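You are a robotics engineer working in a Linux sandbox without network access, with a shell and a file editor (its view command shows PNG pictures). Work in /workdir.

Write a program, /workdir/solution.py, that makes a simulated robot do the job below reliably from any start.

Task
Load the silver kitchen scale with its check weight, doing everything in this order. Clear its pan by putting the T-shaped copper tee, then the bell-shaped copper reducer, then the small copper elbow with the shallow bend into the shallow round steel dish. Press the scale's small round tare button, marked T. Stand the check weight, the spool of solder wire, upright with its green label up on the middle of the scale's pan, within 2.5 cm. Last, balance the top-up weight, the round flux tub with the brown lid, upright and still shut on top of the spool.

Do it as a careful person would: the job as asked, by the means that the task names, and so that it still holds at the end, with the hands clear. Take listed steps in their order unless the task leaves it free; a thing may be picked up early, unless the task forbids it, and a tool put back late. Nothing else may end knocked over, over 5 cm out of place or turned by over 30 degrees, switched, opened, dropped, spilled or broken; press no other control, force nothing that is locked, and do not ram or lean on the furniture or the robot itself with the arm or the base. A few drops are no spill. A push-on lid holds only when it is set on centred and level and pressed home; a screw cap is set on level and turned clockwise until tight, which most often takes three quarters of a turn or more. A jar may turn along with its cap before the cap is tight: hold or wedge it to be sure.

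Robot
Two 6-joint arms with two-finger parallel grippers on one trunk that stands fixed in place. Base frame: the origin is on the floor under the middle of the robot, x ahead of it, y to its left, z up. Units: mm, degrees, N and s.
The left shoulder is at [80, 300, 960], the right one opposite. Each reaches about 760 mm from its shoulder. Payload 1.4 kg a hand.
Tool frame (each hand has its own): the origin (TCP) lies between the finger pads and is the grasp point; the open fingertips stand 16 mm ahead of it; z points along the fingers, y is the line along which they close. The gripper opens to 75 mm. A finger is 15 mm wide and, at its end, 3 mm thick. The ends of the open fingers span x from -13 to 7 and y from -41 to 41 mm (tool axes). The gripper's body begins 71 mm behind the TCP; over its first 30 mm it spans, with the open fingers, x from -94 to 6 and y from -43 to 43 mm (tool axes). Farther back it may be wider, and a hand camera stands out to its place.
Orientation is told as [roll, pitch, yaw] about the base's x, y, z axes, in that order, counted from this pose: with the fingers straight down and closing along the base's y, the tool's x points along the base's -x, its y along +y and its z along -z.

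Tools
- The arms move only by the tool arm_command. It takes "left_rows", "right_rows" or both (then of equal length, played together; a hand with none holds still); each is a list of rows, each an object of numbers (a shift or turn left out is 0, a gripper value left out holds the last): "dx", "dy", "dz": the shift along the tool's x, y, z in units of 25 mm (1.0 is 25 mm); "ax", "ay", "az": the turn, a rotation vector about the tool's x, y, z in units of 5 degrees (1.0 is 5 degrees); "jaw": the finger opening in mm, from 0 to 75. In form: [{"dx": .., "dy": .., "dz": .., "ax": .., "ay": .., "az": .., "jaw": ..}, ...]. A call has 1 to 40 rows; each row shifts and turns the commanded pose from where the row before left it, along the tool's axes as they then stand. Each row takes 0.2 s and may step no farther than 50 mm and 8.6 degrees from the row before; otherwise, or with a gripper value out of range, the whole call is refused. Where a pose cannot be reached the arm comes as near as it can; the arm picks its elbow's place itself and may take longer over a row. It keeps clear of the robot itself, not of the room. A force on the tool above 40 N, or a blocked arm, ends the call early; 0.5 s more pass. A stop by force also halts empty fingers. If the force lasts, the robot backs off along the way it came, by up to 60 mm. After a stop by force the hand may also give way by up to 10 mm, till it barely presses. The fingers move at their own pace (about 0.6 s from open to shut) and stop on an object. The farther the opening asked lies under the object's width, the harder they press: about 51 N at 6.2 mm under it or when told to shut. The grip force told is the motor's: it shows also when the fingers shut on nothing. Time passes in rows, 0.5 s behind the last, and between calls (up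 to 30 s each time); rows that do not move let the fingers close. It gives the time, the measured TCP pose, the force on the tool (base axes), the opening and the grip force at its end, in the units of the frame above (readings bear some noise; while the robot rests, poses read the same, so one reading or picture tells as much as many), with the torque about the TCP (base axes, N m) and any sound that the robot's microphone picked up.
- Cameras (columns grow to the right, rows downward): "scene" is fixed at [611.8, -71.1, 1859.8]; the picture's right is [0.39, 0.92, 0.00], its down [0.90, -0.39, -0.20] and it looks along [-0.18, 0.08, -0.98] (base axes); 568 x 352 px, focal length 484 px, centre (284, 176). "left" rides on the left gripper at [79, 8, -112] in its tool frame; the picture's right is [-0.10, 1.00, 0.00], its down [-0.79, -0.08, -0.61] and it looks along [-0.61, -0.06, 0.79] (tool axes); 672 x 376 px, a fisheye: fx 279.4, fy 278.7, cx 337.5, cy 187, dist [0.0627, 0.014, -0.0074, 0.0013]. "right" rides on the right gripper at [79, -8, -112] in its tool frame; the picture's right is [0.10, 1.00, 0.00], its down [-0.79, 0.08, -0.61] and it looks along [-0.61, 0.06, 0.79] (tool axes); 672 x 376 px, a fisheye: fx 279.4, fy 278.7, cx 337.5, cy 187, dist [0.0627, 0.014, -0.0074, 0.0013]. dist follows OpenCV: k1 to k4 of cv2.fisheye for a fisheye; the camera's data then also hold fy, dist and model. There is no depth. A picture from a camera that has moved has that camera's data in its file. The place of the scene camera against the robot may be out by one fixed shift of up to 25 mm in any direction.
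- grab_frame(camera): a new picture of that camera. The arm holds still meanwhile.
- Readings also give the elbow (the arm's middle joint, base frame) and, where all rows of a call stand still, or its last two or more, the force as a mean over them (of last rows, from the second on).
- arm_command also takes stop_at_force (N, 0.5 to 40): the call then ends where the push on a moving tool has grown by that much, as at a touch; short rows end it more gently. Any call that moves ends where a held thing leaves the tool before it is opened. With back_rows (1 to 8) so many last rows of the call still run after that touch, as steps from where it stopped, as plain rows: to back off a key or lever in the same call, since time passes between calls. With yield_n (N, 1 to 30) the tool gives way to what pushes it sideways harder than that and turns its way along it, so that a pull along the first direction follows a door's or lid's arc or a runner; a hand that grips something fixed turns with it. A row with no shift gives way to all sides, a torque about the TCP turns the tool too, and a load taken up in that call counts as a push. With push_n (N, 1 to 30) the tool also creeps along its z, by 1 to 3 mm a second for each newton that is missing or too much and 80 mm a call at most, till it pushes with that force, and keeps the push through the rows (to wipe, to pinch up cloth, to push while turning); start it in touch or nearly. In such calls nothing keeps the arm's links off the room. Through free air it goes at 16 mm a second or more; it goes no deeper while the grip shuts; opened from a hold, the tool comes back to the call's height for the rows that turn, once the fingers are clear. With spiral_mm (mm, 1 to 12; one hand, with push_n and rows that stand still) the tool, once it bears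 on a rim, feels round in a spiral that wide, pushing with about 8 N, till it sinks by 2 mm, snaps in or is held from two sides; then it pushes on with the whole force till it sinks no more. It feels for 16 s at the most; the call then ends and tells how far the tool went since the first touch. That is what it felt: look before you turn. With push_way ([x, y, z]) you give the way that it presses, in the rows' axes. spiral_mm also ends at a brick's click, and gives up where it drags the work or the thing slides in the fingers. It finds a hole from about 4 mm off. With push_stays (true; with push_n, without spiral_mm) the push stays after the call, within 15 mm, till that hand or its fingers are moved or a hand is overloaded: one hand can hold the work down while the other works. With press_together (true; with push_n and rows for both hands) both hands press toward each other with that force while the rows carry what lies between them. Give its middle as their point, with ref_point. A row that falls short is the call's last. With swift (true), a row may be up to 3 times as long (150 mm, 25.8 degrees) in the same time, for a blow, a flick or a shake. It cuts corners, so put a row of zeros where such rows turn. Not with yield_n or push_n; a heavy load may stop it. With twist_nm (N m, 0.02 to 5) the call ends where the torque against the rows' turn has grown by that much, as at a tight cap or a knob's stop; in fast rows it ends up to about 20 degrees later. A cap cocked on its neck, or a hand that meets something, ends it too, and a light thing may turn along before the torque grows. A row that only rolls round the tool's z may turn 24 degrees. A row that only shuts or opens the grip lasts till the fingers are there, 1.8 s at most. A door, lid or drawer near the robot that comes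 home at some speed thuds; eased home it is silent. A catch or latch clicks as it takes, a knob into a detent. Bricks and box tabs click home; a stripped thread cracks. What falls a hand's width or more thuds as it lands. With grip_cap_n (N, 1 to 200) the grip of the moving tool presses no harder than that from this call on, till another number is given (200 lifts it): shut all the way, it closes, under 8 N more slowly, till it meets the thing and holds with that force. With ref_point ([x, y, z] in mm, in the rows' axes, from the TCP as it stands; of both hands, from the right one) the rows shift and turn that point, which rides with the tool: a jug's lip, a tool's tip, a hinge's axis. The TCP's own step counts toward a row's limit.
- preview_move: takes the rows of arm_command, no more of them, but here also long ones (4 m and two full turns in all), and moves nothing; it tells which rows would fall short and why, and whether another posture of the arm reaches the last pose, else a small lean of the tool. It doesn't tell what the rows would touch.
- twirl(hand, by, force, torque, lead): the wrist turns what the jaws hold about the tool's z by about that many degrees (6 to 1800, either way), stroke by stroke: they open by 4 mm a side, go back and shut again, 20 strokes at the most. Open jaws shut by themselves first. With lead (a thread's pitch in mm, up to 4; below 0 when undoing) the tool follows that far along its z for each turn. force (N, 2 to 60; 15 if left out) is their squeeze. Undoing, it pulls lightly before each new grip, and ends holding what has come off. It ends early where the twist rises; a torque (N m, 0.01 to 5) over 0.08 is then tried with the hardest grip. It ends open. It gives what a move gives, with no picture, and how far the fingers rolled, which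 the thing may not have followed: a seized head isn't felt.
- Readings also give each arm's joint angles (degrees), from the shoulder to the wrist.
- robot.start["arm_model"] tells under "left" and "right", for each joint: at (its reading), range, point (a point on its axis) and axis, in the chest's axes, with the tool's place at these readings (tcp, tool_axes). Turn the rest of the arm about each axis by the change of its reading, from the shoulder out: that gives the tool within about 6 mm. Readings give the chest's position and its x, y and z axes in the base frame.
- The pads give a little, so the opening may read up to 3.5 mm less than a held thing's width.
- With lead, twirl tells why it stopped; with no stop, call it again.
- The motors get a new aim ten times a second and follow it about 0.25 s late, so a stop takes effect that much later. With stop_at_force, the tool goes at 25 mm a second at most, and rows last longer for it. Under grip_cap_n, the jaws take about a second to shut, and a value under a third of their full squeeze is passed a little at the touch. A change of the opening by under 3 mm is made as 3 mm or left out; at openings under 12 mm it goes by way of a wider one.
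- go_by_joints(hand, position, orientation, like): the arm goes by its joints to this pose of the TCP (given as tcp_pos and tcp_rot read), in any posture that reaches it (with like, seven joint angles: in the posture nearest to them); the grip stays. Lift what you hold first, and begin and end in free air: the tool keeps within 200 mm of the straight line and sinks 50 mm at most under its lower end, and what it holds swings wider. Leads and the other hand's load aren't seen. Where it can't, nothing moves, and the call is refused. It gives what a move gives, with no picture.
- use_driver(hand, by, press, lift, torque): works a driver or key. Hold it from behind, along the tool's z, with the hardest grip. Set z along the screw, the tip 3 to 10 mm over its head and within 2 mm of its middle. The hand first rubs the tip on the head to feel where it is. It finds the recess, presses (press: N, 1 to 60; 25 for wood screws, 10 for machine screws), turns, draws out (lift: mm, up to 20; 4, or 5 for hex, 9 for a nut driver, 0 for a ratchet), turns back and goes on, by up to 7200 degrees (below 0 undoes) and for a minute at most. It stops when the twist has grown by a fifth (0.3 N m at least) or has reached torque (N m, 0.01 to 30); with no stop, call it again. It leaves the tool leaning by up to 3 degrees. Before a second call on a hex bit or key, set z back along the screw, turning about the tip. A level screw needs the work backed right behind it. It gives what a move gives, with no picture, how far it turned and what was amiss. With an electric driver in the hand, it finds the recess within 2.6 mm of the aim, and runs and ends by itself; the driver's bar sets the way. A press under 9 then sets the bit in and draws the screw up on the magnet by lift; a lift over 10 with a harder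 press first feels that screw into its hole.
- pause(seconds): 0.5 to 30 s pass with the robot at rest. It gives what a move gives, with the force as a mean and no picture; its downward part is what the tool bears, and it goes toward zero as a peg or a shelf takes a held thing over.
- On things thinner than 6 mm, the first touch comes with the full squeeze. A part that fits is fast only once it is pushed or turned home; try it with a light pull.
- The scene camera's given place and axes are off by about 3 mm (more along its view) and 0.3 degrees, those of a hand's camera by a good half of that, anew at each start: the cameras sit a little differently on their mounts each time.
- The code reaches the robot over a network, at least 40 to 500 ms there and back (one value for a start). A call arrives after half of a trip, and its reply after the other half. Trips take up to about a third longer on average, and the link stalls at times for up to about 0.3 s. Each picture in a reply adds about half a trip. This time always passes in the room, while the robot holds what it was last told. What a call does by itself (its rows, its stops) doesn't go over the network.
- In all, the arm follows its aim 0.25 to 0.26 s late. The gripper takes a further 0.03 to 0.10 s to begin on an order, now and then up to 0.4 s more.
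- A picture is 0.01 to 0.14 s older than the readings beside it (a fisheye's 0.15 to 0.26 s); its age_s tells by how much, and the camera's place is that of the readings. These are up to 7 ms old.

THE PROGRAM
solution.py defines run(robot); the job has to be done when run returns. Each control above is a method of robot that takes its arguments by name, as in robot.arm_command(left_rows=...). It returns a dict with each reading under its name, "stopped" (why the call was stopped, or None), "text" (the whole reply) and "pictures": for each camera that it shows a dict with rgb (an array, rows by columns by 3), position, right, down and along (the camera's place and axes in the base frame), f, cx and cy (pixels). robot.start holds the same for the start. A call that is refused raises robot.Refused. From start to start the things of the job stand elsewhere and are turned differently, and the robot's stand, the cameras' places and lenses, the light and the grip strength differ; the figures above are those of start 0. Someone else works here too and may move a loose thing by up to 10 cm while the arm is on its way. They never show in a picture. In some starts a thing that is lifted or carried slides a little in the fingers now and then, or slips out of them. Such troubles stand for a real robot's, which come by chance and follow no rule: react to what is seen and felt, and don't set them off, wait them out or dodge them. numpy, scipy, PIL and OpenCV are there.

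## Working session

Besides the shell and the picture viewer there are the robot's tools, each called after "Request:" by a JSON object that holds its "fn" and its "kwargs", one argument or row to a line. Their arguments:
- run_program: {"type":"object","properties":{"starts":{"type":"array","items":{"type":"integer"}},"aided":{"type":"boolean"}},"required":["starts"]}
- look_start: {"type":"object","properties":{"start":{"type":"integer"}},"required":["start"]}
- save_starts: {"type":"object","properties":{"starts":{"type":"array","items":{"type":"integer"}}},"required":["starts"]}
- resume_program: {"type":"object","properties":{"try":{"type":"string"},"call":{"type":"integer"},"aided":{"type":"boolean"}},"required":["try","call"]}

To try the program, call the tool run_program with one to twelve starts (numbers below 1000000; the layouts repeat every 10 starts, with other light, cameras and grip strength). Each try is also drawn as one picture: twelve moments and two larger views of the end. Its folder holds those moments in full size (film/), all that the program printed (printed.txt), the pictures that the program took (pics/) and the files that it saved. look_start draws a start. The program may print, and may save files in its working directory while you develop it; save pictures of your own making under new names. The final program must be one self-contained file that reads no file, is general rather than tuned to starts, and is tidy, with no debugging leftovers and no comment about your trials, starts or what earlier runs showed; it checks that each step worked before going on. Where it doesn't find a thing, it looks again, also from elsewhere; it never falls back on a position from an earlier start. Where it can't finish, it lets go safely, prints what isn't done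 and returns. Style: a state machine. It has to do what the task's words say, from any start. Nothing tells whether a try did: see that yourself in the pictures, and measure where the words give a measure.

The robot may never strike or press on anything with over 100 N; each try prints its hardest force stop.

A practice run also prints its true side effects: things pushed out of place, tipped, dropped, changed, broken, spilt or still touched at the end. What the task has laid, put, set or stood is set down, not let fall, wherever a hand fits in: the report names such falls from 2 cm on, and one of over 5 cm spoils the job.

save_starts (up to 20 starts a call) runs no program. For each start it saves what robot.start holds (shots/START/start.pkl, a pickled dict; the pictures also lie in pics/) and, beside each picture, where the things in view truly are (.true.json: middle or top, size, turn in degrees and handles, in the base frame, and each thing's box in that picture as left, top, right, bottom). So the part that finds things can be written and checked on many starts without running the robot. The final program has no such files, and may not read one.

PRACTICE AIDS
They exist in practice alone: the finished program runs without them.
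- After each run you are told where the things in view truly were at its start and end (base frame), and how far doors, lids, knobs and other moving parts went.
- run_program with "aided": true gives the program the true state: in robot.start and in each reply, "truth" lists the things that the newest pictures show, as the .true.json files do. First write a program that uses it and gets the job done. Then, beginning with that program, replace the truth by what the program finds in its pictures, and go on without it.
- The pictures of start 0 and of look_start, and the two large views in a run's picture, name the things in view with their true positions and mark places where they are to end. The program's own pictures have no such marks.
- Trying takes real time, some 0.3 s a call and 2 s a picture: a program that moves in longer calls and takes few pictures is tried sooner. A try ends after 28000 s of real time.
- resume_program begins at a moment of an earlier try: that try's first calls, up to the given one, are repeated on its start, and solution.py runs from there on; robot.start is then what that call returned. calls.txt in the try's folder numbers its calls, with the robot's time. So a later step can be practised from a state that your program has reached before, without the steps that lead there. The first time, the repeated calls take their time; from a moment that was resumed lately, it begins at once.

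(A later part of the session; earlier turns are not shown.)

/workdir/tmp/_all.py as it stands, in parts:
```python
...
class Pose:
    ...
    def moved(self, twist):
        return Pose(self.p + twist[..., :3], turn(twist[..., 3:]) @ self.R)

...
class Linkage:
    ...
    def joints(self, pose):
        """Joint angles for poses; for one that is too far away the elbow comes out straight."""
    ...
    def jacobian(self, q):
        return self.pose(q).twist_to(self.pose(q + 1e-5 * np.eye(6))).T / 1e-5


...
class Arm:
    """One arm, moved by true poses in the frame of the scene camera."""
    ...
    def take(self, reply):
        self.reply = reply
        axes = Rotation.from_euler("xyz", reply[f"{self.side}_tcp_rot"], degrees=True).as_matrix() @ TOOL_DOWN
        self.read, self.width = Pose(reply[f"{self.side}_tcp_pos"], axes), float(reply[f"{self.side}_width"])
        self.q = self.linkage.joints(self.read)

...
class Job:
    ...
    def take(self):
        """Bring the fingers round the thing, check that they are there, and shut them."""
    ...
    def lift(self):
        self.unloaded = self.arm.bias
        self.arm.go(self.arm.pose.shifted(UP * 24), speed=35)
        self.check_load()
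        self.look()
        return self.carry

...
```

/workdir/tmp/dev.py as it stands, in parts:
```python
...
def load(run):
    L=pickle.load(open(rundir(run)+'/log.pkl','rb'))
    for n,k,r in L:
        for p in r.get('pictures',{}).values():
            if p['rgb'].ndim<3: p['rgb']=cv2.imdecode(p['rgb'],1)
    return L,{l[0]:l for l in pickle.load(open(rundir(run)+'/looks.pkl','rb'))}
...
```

```bash
cd /workdir; ls runs | tail; for s in 0; do awk '/approach spool/{f=1} f' runs/008_start$s/dbg.txt | head -70 | cut -c1-230; done
```

```text
004_start1
004_start5
004_start6
004_start8
005_start2
006_start0
007_start0
008_start0
008_start5
008_start6
approach spool None call 80 t 184.8
    go 81 to [ 541.5 -208.3  977.7] miss [0.3 0.4 1.4] 0.4 ln46 w75.0 F [-4.2 -1.3  0.3]
    look 82 s54 err [1.3 9.2 2.9] [-1.3 -1.4 -1. ] sca69/39 dis33/20 spo6/72 tee25/8 red62/37
    seek spool 0.24 [662.8 -92.5 891.1] -160 1
    seek spool 0.56 [ 586.6 -111.8  891.1] -2 1
    look 84 s111 err [1.2 9.4 3.2] [-1.3 -1.3 -1. ] sca63/32 dis34/20 spo52/72 tee30/6 red62/37 elb18/8
    go 85 to [ 537.7 -115.7  980.4] miss [0.6 0.3 0.8] 0.5 ln43 w75.0 F [-5.9 -2.7 -2.7]
    look 86 s148 err [ 0.7 10.4  3.7] [-1.3 -1.3 -0.9] sca56/75 dis28/30 spo61/74 tee16/10 red52/42 elb5/22
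    go 87 to [ 565.  -113.3  940.2] miss [-1.1 -0.5 -0.5] 0.4 ln43 w75.0 F [-5.3 -1.9 -1. ]
    look 88 s114 err [ 0.  11.8  3.9] [-1.4 -1.1 -0.7] sca50/51 dis33/29 spo52/71 tee1/7 red64/36
take spool right call 88 t 198.2
    go 89 to [ 581.9 -112.9  916.6] miss [-0.5 -0.3  1.4] 0.4 ln43 w75.0 F [-5.8 -1.6 -0.2]
    look 90 s102 err [-0.1 11.9  3.6] [-1.5 -0.9 -0.7] sca59/29 dis46/20 spo49/69 red70/32
    grip 91 (0, 200) 56.2 51.2
lift spool right call 91 t 203.9
    go 92 to [ 581.3 -113.   941.7] miss [-12.9  -4.2 -20.4] 4.1 ln39 w56.2 F [-5.1 -2.2 -6.2]
    look 93 s93 err [-0.  11.3  2.6] [-1.7 -1.  -0.6] sca52/39 dis40/22 red68/34 spo50/51
carry spool right call 93 t 205.9
    go 94 to [577.9  26.8 948.8] miss [  6.9 -52.7 -18.4] 10.0 ln36 w56.2 F [ 0.4 -6.3 -2.2]
    look 95 s46 err [1.2 9.7 0.5] [-2.1 -1.9 -1.5] sca9/60d2 dis44/17 tub51/44 tee12/7 red52/8 elb17/8 spo52/51d4
    seek scale 0.48 [562.4  74.6 891.1] 6 1
    seek scale 0.42 [561.9  74.3 891.1] 6 1
    look 97 s91 err [1.3 9.3 0.8] [-2.1 -2.  -1.6] sca51/53 dis45/17 tub51/44 tee3/6 red54/7 spo53/52d2
recover spool right call 97 t 209.9
    go 98 to [ 582.2 -113.3  931.1] miss [-0.3 59.1 -7.4] 10.5 ln43 w56.2 F [ 6.4  3.6 -2.4]
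    go 99 to [ 582.2 -113.3  914.1] miss [2.5 2.4 5.6] 1.4 ln42 w56.2 F [ 6.7  2.9 -1.9]
let_go spool right call 99 t 219.4
    grip 100 (64.2,) 64.2 0.1
    go 101 to [ 557.6 -111.4  958.4] miss [10.4 -1.7 18.5] 1.6 ln43 w64.2 F [5.1 1.  1.7]
    look 102 s107 err [ 0.6 10.   3.3] [-1.5 -1.1 -1.2] sca53/32 dis32/26 tee14/7 red56/41 elb16/24 spo54/74
clear_view spool right call 102 t 223.6
    go 103 to [ 276.4 -425.  1050.2] miss [ 7.  -2.8 -2.6] 1.2 ln14 w64.2 F [-1.9  2.2 -3.1]
survey spool None call 103 t 230.1
    seek scale 0.52 [559.2  78.4 891.1] 4 1
    seek dish 0.75 [651.3 233.9 891.1] 0 1
    seek spool 0.57 [ 589.2 -108.8  891.1] -3 1
    seek tub 0.80 [462.3 218.8 891.1] 0 1
    seek reducer 0.63 [655.  204.4 904.1] 0 1
    seek tee 0.53 [669.  251.7 916.1] -3 1
    seek elbow 0.59 [614.7 237.9 912.9] -35 1
approach spool None call 104 t 230.1
    go 105 to [ 536.1 -112.4  974.8] miss [-3.  -4.  14.8] 1.2 ln50 w75.0 F [-3.3 -1.6  0. ]
    look 106 s135 err [-0.2 10.   4.3] [-1.1 -1.  -1.3] sca58/57 dis37/29 tee15/14 red58/39 elb14/11 spo55/72
    go 107 to [ 566.3 -110.8  937.7] miss [-2.7  0.2  7.6] 0.5 ln49 w75.0 F [0.6 0.2 1.9]
    look 108 s117 err [-0.7 11.   4. ] [-1.1 -0.8 -0.9] sca67/34 dis32/29 tee4/6 red66/35 spo55/70
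take spool right call 108 t 241.2
    go 109 to [ 584.3 -110.7  915.9] miss [-0.1  0.9  2.1] 0.4 ln49 w75.0 F [-6.2 -1.6 -0.6]
    look 110 s105 err [-0.9 11.3  3.7] [-1.2 -0.9 -0.9] sca70/26 dis57/16 red67/32 spo49/70
    grip 111 (0, 200) 56.3 51.0
lift spool right call 111 t 247.3
    go 112 to [ 584.  -109.6  941.8] miss [ -8.8  -2.9 -20.8] 3.6 ln46 w56.3 F [-2.  -1.2 -5.4]
    look 113 s89 err [-0.4 11.1  3.1] [-1.5 -1.  -0.8] sca61/24 dis51/20 red69/32 spo45/59d8
carry spool right call 113 t 249.3
    go 114 to [572.9  79.2 954.8] miss [  8.5 -56.3 -26.6] 12.1 ln46 w56.3 F [ -6.6 -10.7  -4.5]
    look 115 s52 err [-0.6 10.3 -1.5] [-2.6 -2.4 -1.3] sca16/60d3 dis80/17 tub46/61 tee0/5 spo46/57d3
    seek scale 0.37 [560.1 109.2 891.1] 6 1
    seek scale 0.46 [562.6 126.  891.1] 4 1
    look 117 s62 err [-0.  10.5  0.1] [-2.7 -2.3 -1.4] sca38/43d3 dis75/9 tub30/61 tee0/6 spo47/59d2
    go 118 to [572.5 121.6 950.3] miss [-20.3   2.8 -20.3] 5.0 ln50 w56.3 F [-2.3 -7.3 -3.5]
    look 119 s26 err [ 1.  10.7 -2.1] [-2.6 -2.7 -1.7] sca8/60 tub23/100 red0/21 spo46/61d5
    seek scale 0.45 [549.9 231.3 891.1] -10 1
    seek scale 0.58 [549.9 245.1 891.1] -13 1
    look 121 s44 err [ 2.1  9.4 -2.3] [-2.6 -2.6 -1.7] sca67/16 dis14/7 tub37/100 red1/23 spo33/68d6
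recover spool right call 121 t 260.1
    go 122 to [ 574.6 -112.7  937.5] miss [  8.8  50.6 -13.3] 9.9 ln62 w56.3 F [ 0.  -0.6 -0.2]
    go 123 to [ 574.6 -112.7  920.5] miss [ 6.5 23.9 15.8] 9.1 ln67 w56.3 F [4.4 6.5 3.1]
let_go spool right call 123 t 271.4
    grip 124 (64.3,) 64.5 0.6
    go 125 to [545.1 -94.5 962.4] miss [4.7 1.7 1.8] 6.2 ln73 w64.3 F [ 3.8  1.9 -1. ]
    look 126 s27 err [-0.6  9.   6.5] [-0.5 -0.5 -1.9] dis32/17 red0/33 spo38/69
```

```bash
cd /workdir; cat tmp/dev.py; echo
cat > tmp/sag.py <<'E'
import sys; sys.path.insert(0,'/workdir/tmp')
from dev import *
import pickle
np.set_printoptions(precision=2, suppress=True, linewidth=220)
run=sys.argv[1]; a,b=map(int,sys.argv[2:4])
L=pickle.load(open(f'/workdir/runs/{run}/log.pkl','rb'))
st=L[0][2]
class R: start=st
arms={s:Arm(R,s) for s in('left','right')}
for i,(n,k,r) in enumerate(L):
    if n!='arm_command': continue
    s='left' if 'left_rows' in k else 'right'; A=arms[s]
    for row in k[s+'_rows']:
        d=np.array([row.get(x,0) for x in('dx','dy','dz')])*25; w=np.radians(np.array([row.get(x,0) for x in('ax','ay','az')])*5)
        A.command=A.command.moved(np.r_[A.command.R@d,A.command.R@w])
    q0=A.q; A.take(r)
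    if r['stopped']: A.command=A.read
    if a<=i<=b:
        qc=A.linkage.joints(A.command); J=A.linkage.jacobian(A.q)
        F=np.array(r[s+'_ft_force']); M=np.array(r[s+'_moment'])*1000
        print(i,s[0],'w',A.width,'moved',np.degrees(A.q-q0),'cmd-act',np.degrees(qc-A.q),'tau',J.T@np.r_[F,M]/1000,'F',F,'Jz',J[2]/1000)
E
python3 tmp/sag.py 008_start0 80 125
```

```text
import sys,pickle,json,glob,time,os
src=''.join(open(f).read() for f in sorted(glob.glob('/workdir/src/[a-z]_*.py')))
open('/workdir/tmp/_all.py','w').write(src)
sys.path.insert(0,'/workdir/tmp')
import _all
from _all import *
np.set_printoptions(precision=1,suppress=True,linewidth=200)
def rpy2R(r): return Rotation.from_euler('xyz',r,degrees=True).as_matrix()@TOOL_DOWN
def start_of(i): return pickle.load(open(f'/workdir/shots/{i}/start.pkl','rb'))
def truth_things(i):
    T={t['name']:t for t in json.load(open(f'/workdir/shots/{i%10}/pics/000_scene.true.json'))['things']}
    c=lambda n:np.array(T[n].get('centre',T[n].get('top')))
    f=lambda n,d=(0,0):np.r_[c(n)[:2]+d,T[n]['foot_top_z'][0]]
    s=c('kitchen scale pan')-PAN_MIDDLE
    return [Thing('scale',s),Thing('dish',f('steel parts dish')),Thing('spool',f('solder wire spool',(33,0))),Thing('tub',s+[-100,190,0]),
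      Thing('tee',s+[48,40,30]),Thing('elbow',s+[-15,49.3,26.8]),Thing('reducer',f('copper reducer coupling'))]
def draw(cam,things,S=2,flip=True):
    im=cv2.resize(cam.rgb,None,fx=S,fy=S,interpolation=cv2.INTER_CUBIC)
    o=Outline(cam,things)
    if len(o.owner):
      e=o.evidence(cam,1)[1].max(1)
      for uv,k in zip(o.uv,e):
        x,y=np.int32(np.round((uv+.5)*S-.5)); im[y:y+2 if S>2 else y+1,x:x+2]=(0,255,0) if k>0.35 else (255,0,255)
    return im[::-1,::-1].copy() if flip and cam.dist is not None else im
def show(ims,cols=2,path='/workdir/tmp/z.png'):
    ims=list(ims); h=max(i.shape[0] for i in ims); w=max(i.shape[1] for i in ims)
    ims=[np.pad(i,((0,h-i.shape[0]),(0,w-i.shape[1]),(0,0))) for i in ims]
    while len(ims)%cols: ims.append(ims[0]*0)
    cv2.imwrite(path,np.vstack([np.hstack(ims[i:i+cols]) for i in range(0,len(ims),cols)])[:,:,::-1])
def frames(run):
    L=pickle.load(open(glob.glob(f'/workdir/runs/{run}*/log.pkl')[0],'rb')); last=None; out=[]
    for n,k,r in L:
        if 'left_tcp_pos' in r: last=r
        if n=='grab_frame': out.append((k['camera'],r['pictures'][k['camera']],last))
    return out,L
def rundir(run): return glob.glob(f'/workdir/runs/{run}*')[0] if not os.path.isdir(f'/workdir/runs/{run}') else f'/workdir/runs/{run}'
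def load(run):
    L=pickle.load(open(rundir(run)+'/log.pkl','rb'))
    for n,k,r in L:
        for p in r.get('pictures',{}).values():
            if p['rgb'].ndim<3: p['rgb']=cv2.imdecode(p['rgb'],1)
    return L,{l[0]:l for l in pickle.load(open(rundir(run)+'/looks.pkl','rb'))}
def reading(L,i):
    while 'left_tcp_pos' not in L[i][2]: i-=1
    return L[i][2]
def looked(L,K,i):
    side=L[i][1]['camera']; c=Camera(L[i][2]['pictures'][side])
    if i not in K: return c,[]
    r=reading(L,i); blind_spots(c,Pose(r[side+'_tcp_pos'],rpy2R(r[side+'_tcp_rot'])),r[side+'_width'])
    c.p,c.R=K[i][2:4]; return c,[Thing(*t) for t in K[i][4]]

81 r w 75.0 moved [ 43.86  22.85   0.86 -54.97   7.07   9.31] cmd-act [ 0.    0.64 -0.52 -0.51 -0.01 -0.29] tau [-0.26 -0.14  0.99  0.92  0.05 -0.02] F [-4.2 -1.3  0.3] Jz [ 0.   -0.47 -0.39 -0.14  0.    0.  ]
85 r w 75.0 moved [ 11.71   7.89 -13.     9.35   6.47   8.27] cmd-act [ 0.19  0.55 -0.29  0.19  0.47 -0.02] tau [-0.2   1.13  2.38  1.63  0.04 -0.13] F [-5.9 -2.7 -2.7] Jz [ 0.   -0.49 -0.38 -0.12  0.01  0.  ]
87 r w 75.0 moved [-0.93  6.56 -0.17 -6.41 -0.35 -1.52] cmd-act [-0.1   0.6  -0.4  -0.85 -0.23 -0.32] tau [-0.1   0.7   1.83  1.36  0.1  -0.04] F [-5.3 -1.9 -1. ] Jz [ 0.   -0.51 -0.37 -0.12  0.01  0.  ]
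89 r w 75.0 moved [-0.86  4.4  -1.64 -3.47 -0.43 -0.56] cmd-act [-0.12  0.87 -0.59 -0.71 -0.23 -0.02] tau [ 0.15  0.41  1.66  1.31  0.03 -0.05] F [-5.8 -1.6 -0.2] Jz [ 0.   -0.53 -0.37 -0.13  0.01  0.  ]
91 r w 56.2 moved [-0.02  0.09 -0.19  0.16 -0.16  0.07] cmd-act [-0.1   0.78 -0.4  -0.87 -0.06 -0.09] tau [ 0.43  0.05  1.08  0.86 -0.02 -0.01] F [-4.8 -0.7  0.1] Jz [ 0.   -0.53 -0.37 -0.13  0.01  0.  ]
92 r w 56.2 moved [ 0.1  -0.09 -2.74  7.01  0.04  0.01] cmd-act [-0.12 -1.08 -1.96 -1.88 -0.24  0.21] tau [-0.26  3.36  3.57  1.81  0.05 -0.08] F [-5.1 -2.2 -6.2] Jz [ 0.   -0.52 -0.36 -0.11  0.01  0.  ]
94 r w 56.2 moved [  7.36  20.52 -39.79  22.    -5.4  -15.64] cmd-act [ 3.   -0.94 -0.81 -6.97 -6.34  1.52] tau [-3.48  1.51  1.4   0.98  1.05 -0.26] F [ 0.4 -6.3 -2.2] Jz [ 0.   -0.57 -0.35 -0.1   0.01 -0.  ]
98 r w 56.2 moved [ -4.5  -16.92  36.02 -27.74  -2.57  19.96] cmd-act [-0.33 -1.83 -0.38 -1.8   0.6   0.34] tau [ 0.44  1.09 -0.8  -1.12 -0.08  0.01] F [ 6.4  3.6 -2.4] Jz [ 0.   -0.55 -0.38 -0.13 -0.01  0.01]
99 r w 56.2 moved [-3.08 -1.95  2.72  2.07  7.39 -2.22] cmd-act [-0.51 -1.76  0.06 -0.91  0.84 -0.14] tau [ 0.4   0.7  -1.13 -1.31 -0.21  0.06] F [ 6.7  2.9 -1.9] Jz [ 0.   -0.53 -0.37 -0.12  0.01  0.  ]
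100 r w 64.2 moved [ 0.1   0.04  0.16 -0.14 -0.22 -0.21] cmd-act [-0.61 -1.8  -0.1  -0.77  1.06  0.07] tau [-0.11  0.14  0.06 -0.01  0.02  0.02] F [ 0.2 -0.1 -0.3] Jz [ 0.   -0.53 -0.37 -0.12  0.01  0.  ]
101 r w 64.2 moved [ 0.04 -6.43 -2.41  7.56 -0.61  0.51] cmd-act [ 0.8  -3.27  5.52 -4.58  2.17  1.18] tau [-0.34 -0.89 -1.8  -1.36  0.08  0.01] F [5.1 1.  1.7] Jz [ 0.   -0.52 -0.38 -0.13  0.01  0.  ]
103 r w 64.2 moved [-53.29 -35.15  19.1   44.38 -12.   -17.98] cmd-act [-1.56 -5.16  8.38 -5.03 -2.03 -0.03] tau [ 0.24  0.47  1.26  0.69 -0.08  0.03] F [-1.9  2.2 -3.1] Jz [ 0.   -0.24 -0.25 -0.01 -0.01  0.  ]
105 r w 75.0 moved [ 56.14  22.43   0.34 -57.38  16.85  16.31] cmd-act [ 0.92 -1.22  4.41 -6.26  2.4   0.32] tau [-0.13  0.    0.92  0.8   0.03 -0.07] F [-3.3 -1.6  0. ] Jz [ 0.   -0.48 -0.4  -0.15  0.02  0.  ]
107 r w 75.0 moved [-1.05  8.65 -2.12 -6.42 -1.01 -0.98] cmd-act [ 0.36 -0.29  4.18 -5.89  1.62  0.45] tau [ 0.01 -0.95 -0.87 -0.36  0.   -0.  ] F [0.6 0.2 1.9] Jz [ 0.   -0.51 -0.39 -0.15  0.02  0.  ]
109 r w 75.0 moved [-0.84  5.95 -2.89 -3.07 -0.08 -0.16] cmd-act [ 0.23 -0.3   2.89 -5.33  1.31  0.2 ] tau [ 0.26  0.65  1.96  1.35 -0.   -0.06] F [-6.2 -1.6 -0.6] Jz [ 0.   -0.53 -0.39 -0.15  0.02  0.  ]
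111 r w 56.3 moved [-0.03  0.05 -0.13  0.15 -0.19 -0.13] cmd-act [ 0.26 -0.35  3.02 -5.48  1.5   0.33] tau [-0.21  0.03  1.72  1.22  0.15  0.  ] F [-7.  -2.7  0.2] Jz [ 0.   -0.53 -0.39 -0.15  0.02  0.  ]
112 r w 56.3 moved [ 0.02 -0.07 -2.8   6.51 -0.15  0.07] cmd-act [ 0.39 -2.97  2.61 -6.36  1.63  0.44] tau [-0.29  2.8   2.52  1.06  0.05 -0.03] F [-2.  -1.2 -5.4] Jz [ 0.   -0.52 -0.38 -0.13  0.02  0.  ]
114 r w 56.3 moved [ 10.22  14.96 -27.11  11.    -9.15 -13.79] cmd-act [  3.24  -1.84   2.18 -12.93  -4.86   1.37] tau [-3.57  3.16  4.24  3.02  1.12 -0.34] F [ -6.6 -10.7  -4.5] Jz [ 0.   -0.59 -0.39 -0.14  0.01 -0.  ]
118 r w 56.3 moved [ 6.53  6.49 -9.52 -2.   -9.44  3.  ] cmd-act [  2.46  -2.69   1.18 -16.45  -2.89   1.22] tau [-2.68  2.77  2.97  2.12  0.83 -0.27] F [-2.3 -7.3 -3.5] Jz [ 0.   -0.62 -0.41 -0.15 -0.01  0.  ]
122 r w 56.3 moved [-13.28 -24.21  52.36 -39.78  15.47  12.87] cmd-act [  0.39  -0.87   1.53 -11.16   2.82   0.  ] tau [-0.14  1.04  1.07  1.   -0.17 -0.03] F [ 0.  -0.6 -0.2] Jz [ 0.   -0.55 -0.42 -0.19  0.01  0.01]
123 r w 56.3 moved [-0.52 -3.72  6.8  -7.43  6.17 -0.25] cmd-act [-0.45  0.32  3.42 -5.36  4.73 -4.04] tau [ 1.88 -0.58 -1.78 -0.26 -0.52  0.77] F [4.4 6.5 3.1] Jz [ 0.   -0.54 -0.42 -0.2   0.01  0.01]
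124 r w 64.5 moved [ 0.05 -0.   -0.02 -0.15  0.7  -1.05] cmd-act [-0.5   0.32  3.45 -5.21  4.03 -2.98] tau [ 1.51 -0.83 -1.82 -0.61 -0.47  0.49] F [3.7 4.9 2.4] Jz [ 0.   -0.54 -0.42 -0.2   0.01  0.  ]
125 r w 64.3 moved [ 2.34 -8.51 11.02 -8.33  3.62  0.78] cmd-act [ 1.05  0.12  2.73 -5.72  2.71 -0.01] tau [ 0.26  0.56 -0.58 -0.22 -0.27  0.04] F [ 3.8  1.9 -1. ] Jz [ 0.   -0.51 -0.42 -0.21  0.01  0.01]
```

```bash
cd /workdir; sed -i "s|print(i,s\[0\].*|print(i,s[0],'w',A.width,'cmd-act',np.degrees(qc-A.q),'cart',(A.command.p-A.read.p).round(1),np.degrees(A.read.twist_to(A.command)[3:]).round(1),'F',F,'M',M/1000,'q',np.degrees(A.q).round(0))|" tmp/sag.py; python3 tmp/sag.py 008_start0 86 112; python3 - <<'E'
import pickle
L=pickle.load(open('/workdir/runs/008_start0/log.pkl','rb'))
for i in (92,99,100,101): print(i,L[i][2]['text'][:900]); print({k:v for k,v in L[i][1].items() if 'rows' not in k})
E
```

```text
87 r w 75.0 cmd-act [-0.1   0.6  -0.4  -0.85 -0.23 -0.32] cart [ 4.4  1.2 -1. ] [ 0.2 -0.6  0.3] F [-5.3 -1.9 -1. ] M [-0.05  0.04 -0.07] q [21. 32. 67. 41. 10. 13.]
89 r w 75.0 cmd-act [-0.12  0.87 -0.59 -0.71 -0.23 -0.02] cart [ 4.4  1.1 -2.7] [ 0.3 -0.3  0. ] F [-5.8 -1.6 -0.2] M [-0.04  0.02 -0.03] q [20. 36. 65. 37. 10. 13.]
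91 r w 56.2 cmd-act [-0.1   0.78 -0.4  -0.87 -0.06 -0.09] cart [ 4.3  0.7 -2.7] [ 0.2 -0.5  0. ] F [-4.8 -0.7  0.1] M [-0.03 -0.13 -0.05] q [20. 36. 65. 37.  9. 13.]
92 r w 56.2 cmd-act [-0.12 -1.08 -1.96 -1.88 -0.24  0.21] cart [15.   5.3 26.4] [ 2.  -4.5 -0.1] F [-5.1 -2.2 -6.2] M [ 0.   -0.08 -0.01] q [20. 36. 62. 44.  9. 13.]
94 r w 56.2 cmd-act [ 3.   -0.94 -0.81 -6.97 -6.34  1.52] cart [ 0.4 58.8 28.4] [ 9.4 -4.7  5.8] F [ 0.4 -6.3 -2.2] M [-0.16  0.12 -0.06] q [28. 57. 23. 66.  4. -3.]
98 r w 56.2 cmd-act [-0.33 -1.83 -0.38 -1.8   0.6   0.34] cart [10.  -0.9 24.8] [ 1.4 -3.8 -1. ] F [ 6.4  3.6 -2.4] M [-0.06  0.03  0.06] q [23. 40. 59. 39.  1. 17.]
99 r w 56.2 cmd-act [-0.51 -1.76  0.06 -0.91  0.84 -0.14] cart [ 6.1 -5.7 18.2] [ 0.2 -2.7 -1. ] F [ 6.7  2.9 -1.9] M [0.01 0.   0.07] q [20. 38. 61. 41.  9. 15.]
100 r w 64.2 cmd-act [-0.61 -1.8  -0.1  -0.77  1.06  0.07] cart [ 6.8 -7.  19.4] [ 0.2 -2.8 -1.4] F [ 0.2 -0.1 -0.3] M [ 0.02 -0.01 -0.02] q [20. 38. 61. 40.  9. 15.]
101 r w 64.2 cmd-act [ 0.8  -3.27  5.52 -4.58  2.17  1.18] cart [-5.3  0.2  3.4] [ 0.1 -2.6 -1.5] F [5.1 1.  1.7] M [ 0.03 -0.07  0.05] q [20. 32. 59. 48.  8. 15.]
103 r w 64.2 cmd-act [-1.56 -5.16  8.38 -5.03 -2.03 -0.03] cart [-10.8   6.  -15.4] [ 0.6 -2.6 -1. ] F [-1.9  2.2 -3.1] M [-0.04  0.    0.  ] q [-33.  -4.  78.  92.  -4.  -3.]
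105 r w 75.0 cmd-act [ 0.92 -1.22  4.41 -6.26  2.4   0.32] cart [ 1.4  2.2 -3.2] [ 0.  -3.4 -1.1] F [-3.3 -1.6  0. ] M [0.01 0.11 0.05] q [23. 19. 78. 35. 13. 14.]
107 r w 75.0 cmd-act [ 0.36 -0.29  4.18 -5.89  1.62  0.45] cart [  0.8  -0.7 -10.1] [ 0.1 -2.2 -1.1] F [0.6 0.2 1.9] M [0.   0.04 0.02] q [22. 28. 76. 29. 12. 13.]
109 r w 75.0 cmd-act [ 0.23 -0.3   2.89 -5.33  1.31  0.2 ] cart [ 4.2  0.2 -2.4] [ 0.4 -2.8 -0.9] F [-6.2 -1.6 -0.6] M [-0.03  0.03 -0.01] q [21. 33. 73. 26. 12. 12.]
111 r w 56.3 cmd-act [ 0.26 -0.35  3.02 -5.48  1.5   0.33] cart [ 4.2 -0.  -2.4] [ 0.4 -2.9 -1.1] F [-7.  -2.7  0.2] M [ 0.1  -0.18 -0.05] q [21. 34. 73. 26. 12. 12.]
112 r w 56.3 cmd-act [ 0.39 -2.97  2.61 -6.36  1.63  0.44] cart [10.7  3.5 26.4] [ 1.8 -6.6 -1.1] F [-2.  -1.2 -5.4] M [ 0.01 -0.14 -0.02] q [21. 33. 71. 32. 11. 12.]
92 clock: 205.9
left_tcp_pos: [271.3, 421.4, 1055.6]
left_tcp_rot: [-0.9, -16.7, 31.5]
left_ft_force: [0.1, 0.2, 0.0]
left_mean force: [0.51, -0.1, -0.77]
left_moment: [0.0, -0.02, 0.05]
left_width: 25.3
left_grip_force: 0.0
left_joint angles: [-30.5, -9.4, 0.0, 95.2, 77.5, 89.3, 0.9]
left_elbow: [40.1, 288.0, 1220.1]
right_tcp_pos: [568.3, -128.9, 918.0]
right_tcp_rot: [0.4, -38.1, 4.4]
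right_ft_force: [-5.1, -2.2, -6.2]
right_mean force: [-6.05, -2.14, -6.11]
right_moment: [0.0, -0.08, -0.01]
right_width: 56.2
right_grip_force: 50.9
right_joint angles: [20.5, 36.3, 0.0, 76.0, 30.6, 99.4, 12.8]
right_elbow: [225.1, -238.2, 1173.1]
right joints allow a turn about the tool's z of: [100.0, -130.0]
chest position: [0.0, 0.0, 960.2]
chest axes: [[1.0, 0.0, -0.0001], [0.0, 1.0, 0.0], [0.0001, 0.0, 1.0]]
{}
99 clock: 219.4
left_tcp_pos: [271.4, 421.4, 1055.8]
left_tcp_rot: [-0.9, -16.8, 31.5]
left_ft_force: [0.3, -0.3, -1.2]
left_mean force: [0.2, -0.11, -0.18]
left_moment: [0.01, 0.02, 0.05]
left_width: 25.3
left_grip_force: 0.1
left_joint angles: [-30.5, -9.5, 0.0, 95.2, 77.5, 89.3, 0.9]
left_elbow: [40.1, 288.0, 1220.1]
right_tcp_pos: [584.4, -121.7, 916.9]
right_tcp_rot: [3.9, -40.8, 0.7]
right_ft_force: [6.7, 2.9, -1.9]
right_mean force: [5.85, 2.79, -1.66]
right_moment: [0.01, 0.0, 0.07]
right_width: 56.2
right_grip_force: 51.0
right_joint angles: [20.3, 37.9, 0.0, 75.1, 26.8, 98.8, 14.8]
right_elbow: [230.8, -237.0, 1168.0]
right joints allow a turn about the tool's z of: [100.0, -130.0]
chest position: [-0.1, 0.0, 960.2]
chest axes: [[1.0, 0.0, 0.0], [0.0, 1.0, 0.0], [0.0, 0.0, 1.0]]
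{}
100 clock: 221.2
left_tcp_pos: [271.4, 421.4, 1055.8]
left_tcp_rot: [-0.9, -16.8, 31.5]
left_ft_force: [0.7, -0.5, -0.4]
left_mean force: [0.52, -0.04, -0.47]
left_moment: [0.03, 0.0, 0.03]
left_width: 25.3
left_grip_force: 0.0
left_joint angles: [-30.5, -9.5, 0.0, 95.2, 77.5, 89.3, 0.9]
left_elbow: [40.1, 288.0, 1220.1]
right_tcp_pos: [583.7, -120.4, 915.7]
right_tcp_rot: [3.9, -40.7, 1.1]
right_ft_force: [0.2, -0.1, -0.3]
right_mean force: [-0.14, -0.3, 0.06]
right_moment: [0.02, -0.01, -0.02]
right_width: 64.2
right_grip_force: 0.1
right_joint angles: [20.4, 38.0, 0.0, 75.1, 26.8, 98.7, 14.7]
right_elbow: [231.1, -236.1, 1167.8]
right hand out of reach, approached as far as the arm can: row 1 (row 1: the arm can't take that pose from this posture; short by 0.0 mm and 3.0 degrees)
right joints allow a turn about the tool's z of: [100.0, -130.0]
chest position: [-0.1, 0.0, 960.2]
chest axes
{'grip_cap_n': 200}
101 clock: 223.6
left_tcp_pos: [271.4, 421.4, 1055.9]
left_tcp_rot: [-0.9, -16.8, 31.5]
left_ft_force: [0.2, -0.5, -0.3]
left_mean force: [0.2, 0.13, 0.0]
left_moment: [0.02, -0.03, 0.01]
left_width: 25.3
left_grip_force: 0.1
left_joint angles: [-30.5, -9.5, 0.0, 95.2, 77.5, 89.3, 0.9]
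left_elbow: [40.1, 288.0, 1220.1]
right_tcp_pos: [567.8, -123.6, 974.0]
right_tcp_rot: [5.5, -41.7, 0.1]
right_ft_force: [5.1, 1.0, 1.7]
right_mean force: [6.09, 1.77, 0.22]
right_moment: [0.03, -0.07, 0.05]
right_width: 64.2
right_grip_force: 0.2
right_joint angles: [20.4, 31.6, 0.0, 72.8, 34.2, 98.1, 15.2]
right_elbow: [208.0, -245.0, 1185.0]
right joints allow a turn about the tool's z of: [100.0, -130.0]
chest position: [-0.1, 0.0, 960.2]
chest axes: [[1.0, 0.0, 0.0], [0.0, 1.0, 0.0], [0.0, 0.0, 1.0]]
{}
```

```bash
cd /workdir; python3 tmp/sag.py 008_start0 0 79 | cut -c1-150; grep -n "^[a-z]" runs/008_start0/dbg.txt | head -40 | cut -d: -f2 | tr '\n' ';'
```

```text
1 l w 75.0 cmd-act [ 0.3  -0.41 -0.54  0.25  0.57  0.19] cart [-0.  -0.2  4. ] [-0.1 -0.9 -0. ] F [ 0.9 -0.1 -1.7] M [ 0.05 -0.02  0.03] q [30. -7. 81
2 r w 75.0 cmd-act [-0.14 -0.21 -0.58  0.19 -0.43 -0.03] cart [0.8 0.2 3.4] [ 0.1 -0.7  0. ] F [ 0.4  0.  -1.8] M [-0.08  0.   -0.04] q [-30.  -7.  81
4 l w 75.0 cmd-act [-0.27  0.65 -0.62  0.31  0.14  0.36] cart [ 0.4 -2.4 -1.2] [ 0.1  0.3 -0.6] F [-2.8  1.1 -2.9] M [-0.02 -0.07  0.05] q [-28.  17. 
6 l w 57.9 cmd-act [-0.16  0.63 -0.3  -0.55 -0.49 -0.1 ] cart [ 2.6 -1.7 -2.2] [ 0.1 -0.4  0.2] F [-4.8  4.9 -1.5] M [-0.02  0.   -0.02] q [-29.  31. 
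8 l w 57.9 cmd-act [ 0.34  1.05 -1.09 -0.19 -0.08 -0.28] cart [ 5.5  0.9 -2.2] [-0.3 -0.2  0.6] F [-5.7  1.7 -1.1] M [ 0.    0.04 -0.05] q [-29.  38. 
10 l w 57.9 cmd-act [ 0.25  1.16 -1.04 -0.2   0.27  0.17] cart [ 4.5 -0.2 -4.2] [-0.1  0.  -0.1] F [-4.8  2.7 -0.6] M [0.05 0.03 0.02] q [-27.  43.  5
12 l w 38.9 cmd-act [ 0.22  1.03 -0.93 -0.04  0.2   0.1 ] cart [ 3.6  0.1 -4. ] [-0.   0.1  0. ] F [-3.4  2.1 -0.1] M [ 0.01 -0.01  0.06] q [-27.  43.
13 l w 38.9 cmd-act [ 0.14 -0.27 -1.16  0.28  0.15  0.08] cart [ 3.1 -0.4  9.8] [-0.6 -1.  -0. ] F [-2.1  0.5 -2.5] M [-0.01 -0.05  0.03] q [-27.  43.
15 l w 38.9 cmd-act [ 0.12  0.56 -0.7  -0.06  0.3   0.14] cart [ 2.6  0.3 -0.6] [-0.1 -0.2 -0.2] F [-2.3 -0.2  0.2] M [0.03 0.04 0.01] q [-5. 43. 46. 
17 l w 38.9 cmd-act [-0.15  0.64  0.03  0.3  -0.43  0.18] cart [-1.6 -0.1 -7.5] [0.5 0.9 0. ] F [3.  0.4 2.8] M [-0.03  0.13  0.02] q [-6. 43. 54. 36.
19 l w 38.9 cmd-act [-0.13  1.04  0.23 -0.29 -0.33 -0.12] cart [ -0.6  -0.5 -11.4] [0.2 1.  0.2] F [-0.3  0.   3.9] M [0.05 0.1  0.01] q [-5. 43. 54. 
20 l w 46.9 cmd-act [-0.08  0.9   0.17 -0.19 -0.29 -0.08] cart [-0.6  0.  -9.8] [0.2 0.9 0.2] F [-3.2 -0.6  1.1] M [ 0.04 -0.02  0.02] q [-5. 43. 54. 
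21 l w 46.9 cmd-act [ 0.17 -1.11  0.62  0.16  0.38  0.16] cart [-2.8  0.9  5.9] [-0.2 -0.3 -0.2] F [ 5.5 -1.9  0.4] M [ 0.03 -0.04  0.01] q [-5. 36. 5
23 l w 46.9 cmd-act [-0.39 -0.26 -0.71  0.35  0.02 -0.17] cart [ 1.  -1.5  4.1] [ 0.3 -0.6 -0.2] F [ 0.5 -0.8 -1.7] M [ 0.06 -0.01  0.05] q [ 30. -10.
25 l w 62.9 cmd-act [-0.15  0.94 -0.85  0.1   0.25  0.46] cart [ 1.4 -3.2 -3.6] [ 0.3  0.1 -0.6] F [-4.8  3.1 -2.5] M [-0.02  0.    0.06] q [-31.  37.
27 l w 62.9 cmd-act [ 0.12  1.04 -1.04  0.09  0.44  0.35] cart [ 2.8 -1.3 -3.7] [ 0.1  0.1 -0.4] F [-6.4  3.4 -1. ] M [0.   0.03 0.03] q [-31.  45.  4
29 l w 62.9 cmd-act [ 0.11  1.31 -1.36  0.46  0.02  0.24] cart [ 2.8 -0.1 -5.7] [ 0.4  0.3 -0. ] F [-7.3  4.8 -0.8] M [0.   0.   0.06] q [-31.  51.  4
31 l w 45.1 cmd-act [ 0.15  1.2  -0.95  0.36  0.24  0.31] cart [ 1.9  0.3 -7.2] [ 0.4  0.5 -0.2] F [-6.   3.5  0.1] M [ 0.   -0.02  0.03] q [-31.  51.
32 l w 45.1 cmd-act [ 0.03  0.91 -1.44 -0.11 -0.23  0.02] cart [ 4.4 -1.4  0.9] [-0.2 -0.6  0.2] F [-7.3  4.7 -2.8] M [-0.03 -0.06  0.01] q [-31.  52.
34 l w 45.1 cmd-act [ 0.08 -0.44 -0.37 -0.92  0.44  0.31] cart [ 4.1 -0.7  9.7] [-0.3 -1.8 -0.5] F [ 4.3 -1.  -0.5] M [-0.01  0.05  0.02] q [-7. 39. 5
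36 l w 45.1 cmd-act [-0.06  0.99 -0.06 -1.06  0.03  0.11] cart [ 3.  -1.  -6.6] [ 0.  -0.2 -0.2] F [-1.  -0.3  1.9] M [ 0.01  0.12 -0.02] q [-8. 40. 6
38 l w 45.1 cmd-act [-0.08  1.27 -0.34  0.22 -0.28 -0.08] cart [ -0.   -0.1 -11. ] [0.3 1.1 0.2] F [ 0.8 -0.3  2.8] M [0.   0.14 0.  ] q [-8. 40. 61. 
39 l w 53.1 cmd-act [-0.09  1.1  -0.22  0.06 -0.29 -0.01] cart [ 0.1 -0.1 -9.7] [0.3 0.9 0.1] F [-1.5  0.4  0.7] M [0.   0.03 0.  ] q [-8. 40. 61. 28.
40 l w 53.1 cmd-act [ 0.22 -0.82  0.25  0.27  0.54  0.39] cart [-1.8  1.1  5.5] [-0.1 -0.4 -0.4] F [ 5.6 -1.2  0.1] M [0.01 0.   0.04] q [-7. 32. 66. 
42 l w 53.1 cmd-act [-0.29  0.06 -1.12  0.53 -0.54 -0.03] cart [0.8 0.8 4.7] [ 0.7 -0.2 -0.1] F [ 1.7 -1.  -2.8] M [ 0.01 -0.05  0.03] q [ 30. -10.  8
44 l w 41.3 cmd-act [-0.08  0.95 -0.81 -0.07 -0.43  0.1 ] cart [ 2.8 -1.4 -3. ] [ 0.4 -0.1  0. ] F [-4.5  5.2 -2.4] M [-0.05 -0.03 -0.04] q [-37.  37.
46 l w 41.3 cmd-act [ 0.22  1.11 -0.4   0.11  0.35  0.35] cart [ 1.1  0.6 -7.9] [ 0.4  0.9 -0.2] F [-1.7  0.3  1.6] M [0.06 0.01 0.06] q [-34.  40.  4
48 l w 41.3 cmd-act [ 0.26  1.45 -0.93  0.31  0.38  0.4 ] cart [ 1.9  0.6 -8.3] [ 0.4  1.  -0.2] F [-0.2 -0.9  1.7] M [ 0.02 -0.02  0.06] q [-32.  42.
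50 l w 19.2 cmd-act [ 0.22  1.03 -0.85  0.34  0.19  0.32] cart [ 1.8  0.8 -4.9] [ 0.3  0.6 -0.1] F [ 0.8 -1.8  2.3] M [ 0.06  0.07 -0.01] q [-32.  42.
51 l w 17.4 cmd-act [ 0.14  1.06 -1.5   0.48  0.23  0.54] cart [ 2.9 -0.7 -1.7] [ 0.2  0.3 -0.4] F [-4.6  4.4 -2. ] M [-0.02 -0.07 -0.01] q [-32.  43.
53 l w 17.3 cmd-act [ 0.13  1.38 -1.88  0.83  0.58  0.6 ] cart [ 3.1 -0.4 -2.8] [-0.1  0.4 -0.7] F [-5.8  0.3 -1.5] M [ 0.01 -0.04  0.05] q [-9. 42. 4
55 l w 17.3 cmd-act [ 0.11 -0.4  -0.27 -0.62  0.41  0.51] cart [ 3.1 -0.1  7.1] [-0.1 -1.3 -0.5] F [ 4.6 -1.2  0.6] M [0.03 0.08 0.05] q [-6. 30. 66. 
57 l w 17.3 cmd-act [-0.34  0.83 -0.37  0.11  0.26  0.21] cart [ 0.5 -4.  -5.4] [ 0.   0.5 -0.7] F [-5.6  0.4 -0.6] M [ 0.06 -0.07  0.03] q [-6. 30. 6
59 l w 17.3 cmd-act [ 0.04 -0.53 -0.01 -0.66 -0.46  0.2 ] cart [2.5 1.6 6.6] [ 0.3 -1.3  0.2] F [ 5.5 -0.9  0.2] M [-0.03  0.07 -0.01] q [-6. 28. 71. 
61 l w 17.3 cmd-act [-0.26  0.96 -0.07 -0.73 -0.3   0.47] cart [ 2.2 -1.5 -6.4] [ 0.6  0.  -0.3] F [0.1 0.5 1. ] M [-0.03  0.07  0.  ] q [-7. 30. 75. 
63 l w 17.3 cmd-act [-0.03  1.22 -0.79 -0.01  0.01  0.24] cart [ 2.9 -0.5 -5.8] [ 0.2  0.4 -0.2] F [-2.6  0.2 -0.2] M [ 0.03  0.05 -0.01] q [-6. 30. 7
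64 l w 25.3 cmd-act [-0.02  1.12 -0.47  0.05  0.2   0.19] cart [ 1.2 -0.8 -7.2] [ 0.1  0.7 -0.3] F [-4.   0.7 -0.8] M [0.02 0.02 0.02] q [-6. 30. 75. 
65 l w 25.3 cmd-act [ 0.1  -0.51 -0.28  0.79  0.19  0.31] cart [-1.4  0.7  4.4] [ 0.1 -0.1 -0.2] F [ 4.2 -0.9 -0.2] M [ 0.01 -0.04  0.06] q [-6. 23. 7
67 l w 25.3 cmd-act [-0.43  0.03 -0.7   0.04 -0.27 -0.3 ] cart [ 2.3 -0.1  3.1] [ 0.5 -0.4 -0.1] F [ 0.3 -1.2 -1.6] M [ 0.04 -0.02  0.08] q [30. -9. 8
69 r w 75.0 cmd-act [ 0.03  0.38 -0.34  0.16 -0.48 -0.36] cart [ 0.   1.6 -0.8] [0.2 0.3 0.5] F [-3.3 -2.8 -3.6] M [-0.02 -0.04 -0.08] q [33. 17. 59. 
71 r w 0.0 cmd-act [-0.3   0.46 -0.06 -0.74 -0.62 -0.19] cart [ 3.4  1.  -2.6] [ 0.6 -0.1  0.1] F [-6.3 -2.2 -2.8] M [-0.05  0.03 -0.07] q [31. 38. 41
73 r w 0.0 cmd-act [-0.   -0.82  0.36 -0.47 -0.02 -0.14] cart [0.6 0.2 5.2] [ 0.4 -0.8  0.1] F [ 0.2 -0.8 -1.2] M [-0.01 -0.02 -0.03] q [31. 33. 60. 5
75 r w 0.0 cmd-act [ 0.17 -0.79  0.43 -0.5   0.41 -0.25] cart [0.5 0.4 4.6] [ 0.  -1.   0.2] F [4.9 2.6 1.2] M [-0.01  0.05  0.02] q [31. 33. 62. 57. 
77 r w 0.0 cmd-act [ 0.08  2.43  1.68  1.9   0.32 -0.23] cart [-15.2  -9.6 -30.6] [-3.4  5.   0.2] F [-1.8 -1.   6.7] M [ 0.01 -0.04 -0.01] q [31. 33.
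78 r w 0.0 cmd-act [ 0.01 -0.88 -0.3   0.18 -0.03 -0.26] cart [0.2 0.1 8.3] [ 0.4 -0.9  0.3] F [-0.4 -1.3 -2.5] M [ 0.03 -0.07 -0.04] q [31. 28. 60. 6
79 r w 0.0 cmd-act [-0.04  0.67 -0.74  0.34 -0.25 -0.23] cart [ 1.8 -0.7  0.5] [0.3 0.1 0.2] F [-1.9  1.5 -3.8] M [-0.06 -0.01  0.  ] q [-33.  -5.  79
clear_view None None call 0 t 0;survey None None call 2 t 7.6;approach tee None call 3 t 7.6;take tee left call 9 t 33.6;lift tee left call 12 t 42.1;carry tee left call 14 t 44.1;set_down tee left call 16 t 48.9;let_go tee left call 19 t 54.1;clear_view tee left call 22 t 58.1;survey tee None call 23 t 64.2;approach reducer None call 24 t 64.2;take reducer left call 28 t 78.6;lift reducer left call 31 t 85.6;carry reducer left call 33 t 87.6;set_down reducer left call 35 t 92.9;let_go reducer left call 38 t 98.0;clear_view reducer left call 41 t 102.0;survey reducer None call 42 t 108.5;approach elbow None call 43 t 108.5;take elbow left call 47 t 121.2;lift elbow left call 50 t 128.4;carry elbow left call 52 t 130.9;set_down elbow left call 60 t 143.3;let_go elbow left call 63 t 148.6;clear_view elbow left call 66 t 152.6;survey elbow None call 67 t 158.7;aim tare None call 68 t 158.7;press tare right call 74 t 171.3;clear_view tare right call 78 t 178.9;survey tare None call 79 t 184.8;approach spool None call 80 t 184.8;take spool right call 88 t 198.2;lift spool right call 91 t 203.9;carry spool right call 93 t 205.9;recover spool right call 97 t 209.9;let_go spool right call 99 t 219.4;clear_view spool right call 102 t 223.6;survey spool None call 103 t 230.1;approach spool None call 104 t 230.1;take spool right call 108 t 241.2;
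```

```bash
cd /workdir; cat > solution.py <<'E'
import numpy as np
def run(robot):
    def sh(tag,r): print(tag, r.get('clock'), r.get('right_tcp_pos'), r.get('right_tcp_rot'), r.get('right_ft_force'), [l for l in r['text'].split('\n') if not l.startswith(('left','right_','chest','clock'))])
    r=robot.arm_command(right_rows=[dict(dz=-1,ay=1.0)]*2+[{}]*2); sh('move',r)
    p=robot.preview_move(right_rows=[dict(dz=0.1)]); print('PREVIEW',list(p.keys()),p['text'])
    for k in range(2):
        g=robot.go_by_joints(hand='right',position=list(r['right_tcp_pos']),orientation=list(r['right_tcp_rot']),like=list(r['right_joint angles'])); sh('gbj',g)
    g=robot.arm_command(right_rows=[{}]*2); sh('rest',g)
    pos=[400,-300,1000]; rot=[0,-20,0]
    g=robot.go_by_joints(hand='right',position=pos,orientation=rot,like=list(r['right_joint angles'])); sh('gbj',g)
    g=robot.arm_command(right_rows=[{}]*2); sh('rest',g)
    g=robot.arm_command(right_rows=[dict(dz=-0.4)]*2+[{}]*2); sh('back20',g)
    g=robot.arm_command(right_rows=[dict(dz=0.4)]*2+[{}]*2); sh('fwd20',g)
E
```

```text
(no output)
```

Request:
{"fn": "run_program", "kwargs": {
  "starts": [0],
  "aided": true
}}

```text
start 0: the program ran to its end; ended at 9 s after 9 calls; force stops 0; side effects: none; picture: runs/009_start0/film.png
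truly, at the start (base frame, mm): copper tee middle [608.0, 67.0, 919.0], turned 90.0 degrees; steel parts dish middle [646.0, 214.0, 911.0], turned 170.0 degrees; copper reducer coupling middle [619.0, -33.0, 942.0], turned -18.0 degrees; shallow copper elbow middle [545.0, 75.0, 917.0], turned 90.0 degrees; kitchen scale tare button middle [474.0, -35.0, 909.0], slid to -0.0 (shut 0.0, open 2.0); solder wire spool middle [556.0, -214.0, 911.0], turned 90.0 degrees; kitchen scale pan top [578.0, 20.0, 908.0], turned -90.0 degrees; flux tub middle [460.0, 210.0, 908.0], turned 90.0 degrees; flux tub lid middle [460.0, 210.0, 924.0], turned 90.0 degrees; eighth bend of the thin copper strip middle [420.0, 541.0, 890.0], turned to -0.0 degrees (shut 0.0, open 70.0); seventh bend of the thin copper strip middle [457.0, 542.0, 890.0], turned to -0.0 degrees (shut 0.0, open 70.0); sixth bend of the thin copper strip middle [493.0, 542.0, 890.0], turned to -0.0 degrees (shut 0.0, open 70.0); fifth bend of the thin copper strip middle [529.0, 543.0, 890.0], turned to -0.0 degrees (shut 0.0, open 70.0); thin copper strip middle [565.0, 543.0, 890.0], turned 90.0 degrees; kitchen scale middle [560.0, 20.0, 899.0], turned -90.0 degrees; fourth bend of the thin copper strip middle [601.0, 544.0, 890.0], turned to -0.0 degrees (shut 0.0, open 70.0)
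truly, at the end (base frame, mm): copper tee middle [608.0, 67.0, 919.0], turned 90.0 degrees; steel parts dish middle [646.0, 214.0, 911.0], turned 170.0 degrees; copper reducer coupling middle [619.0, -33.0, 942.0], turned -18.0 degrees; shallow copper elbow middle [545.0, 75.0, 917.0], turned 90.0 degrees; kitchen scale tare button middle [474.0, -35.0, 909.0], slid to -0.0 (shut 0.0, open 2.0); solder wire spool middle [556.0, -214.0, 911.0], turned 90.0 degrees; kitchen scale pan top [578.0, 20.0, 908.0], turned -90.0 degrees; flux tub middle [460.0, 210.0, 908.0], turned 90.0 degrees; flux tub lid middle [460.0, 210.0, 924.0], turned 90.0 degrees; eighth bend of the thin copper strip middle [420.0, 541.0, 890.0], turned to -0.0 degrees (shut 0.0, open 70.0); seventh bend of the thin copper strip middle [457.0, 542.0, 890.0], turned to -0.0 degrees (shut 0.0, open 70.0); sixth bend of the thin copper strip middle [493.0, 542.0, 890.0], turned to -0.0 degrees (shut 0.0, open 70.0); fifth bend of the thin copper strip middle [529.0, 543.0, 890.0], turned to -0.0 degrees (shut 0.0, open 70.0); tape measure middle [710.0, -180.0, 923.0], turned 120.0 degrees; thin copper strip middle [565.0, 543.0, 890.0], turned 90.0 degrees; kitchen scale middle [560.0, 20.0, 899.0], turned -90.0 degrees
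truly, parts that move: kitchen scale tare button slides from 0 (shut) to 2 (open) mm: -0 at the start, -0 to -0 on the way, -0 at the end; eighth bend of the thin copper strip turns from 0 (shut) to 70 (open) degrees: -0 at the start, -0 to -0 on the way, -0 at the end; seventh bend of the thin copper strip turns from 0 (shut) to 70 (open) degrees: -0 at the start, -0 to -0 on the way, -0 at the end; sixth bend of the thin copper strip turns from 0 (shut) to 70 (open) degrees: -0 at the start, -0 to -0 on the way, -0 at the end; fifth bend of the thin copper strip turns from 0 (shut) to 70 (open) degrees: -0 at the start, -0 to -0 on the way, -0 at the end; fourth bend of the thin copper strip turns from 0 (shut) to 70 (open) degrees: -0 at the start, -0 to -0 on the way, -0 at the end
move 1.4 [306.9, -300.1, 934.6] [0.5, 9.4, -0.2] [-2.8, 0.4, -0.1] ["right joints allow a turn about the tool's z of: [120.0, -120.0]"]
PREVIEW ['stopped', 'text', 'every row is in reach', 'truth', 'pictures'] every row is in reach
gbj 2.2 [307.0, -300.0, 934.6] [0.5, 9.4, -0.2] [-0.5, 0.6, -0.1] []
gbj 3.0 [306.9, -300.0, 934.6] [0.5, 9.4, -0.2] [-0.9, -0.4, 0.2] []
rest 4.0 [307.0, -300.0, 934.6] [0.5, 9.4, -0.2] [0.2, 0.1, -0.2] ["right joints allow a turn about the tool's z of: [120.0, -120.0]"]
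gbj 4.9 [399.7, -299.8, 997.4] [0.1, -19.7, 0.0] [-4.2, -1.1, -3.5] []
rest 5.8 [399.7, -299.8, 997.5] [0.1, -19.7, 0.0] [-1.4, -0.9, -2.7] ["right joints allow a turn about the tool's z of: [120.0, -120.0]"]
back20 7.2 [393.4, -299.6, 1013.8] [0.1, -19.2, 0.0] [0.5, -0.2, -2.4] ["right joints allow a turn about the tool's z of: [120.0, -120.0]"]
fwd20 8.6 [399.4, -299.7, 1004.2] [0.1, -20.4, 0.0] [0.6, -0.5, 2.5] ["right joints allow a turn about the tool's z of: [120.0, -120.0]"]
```

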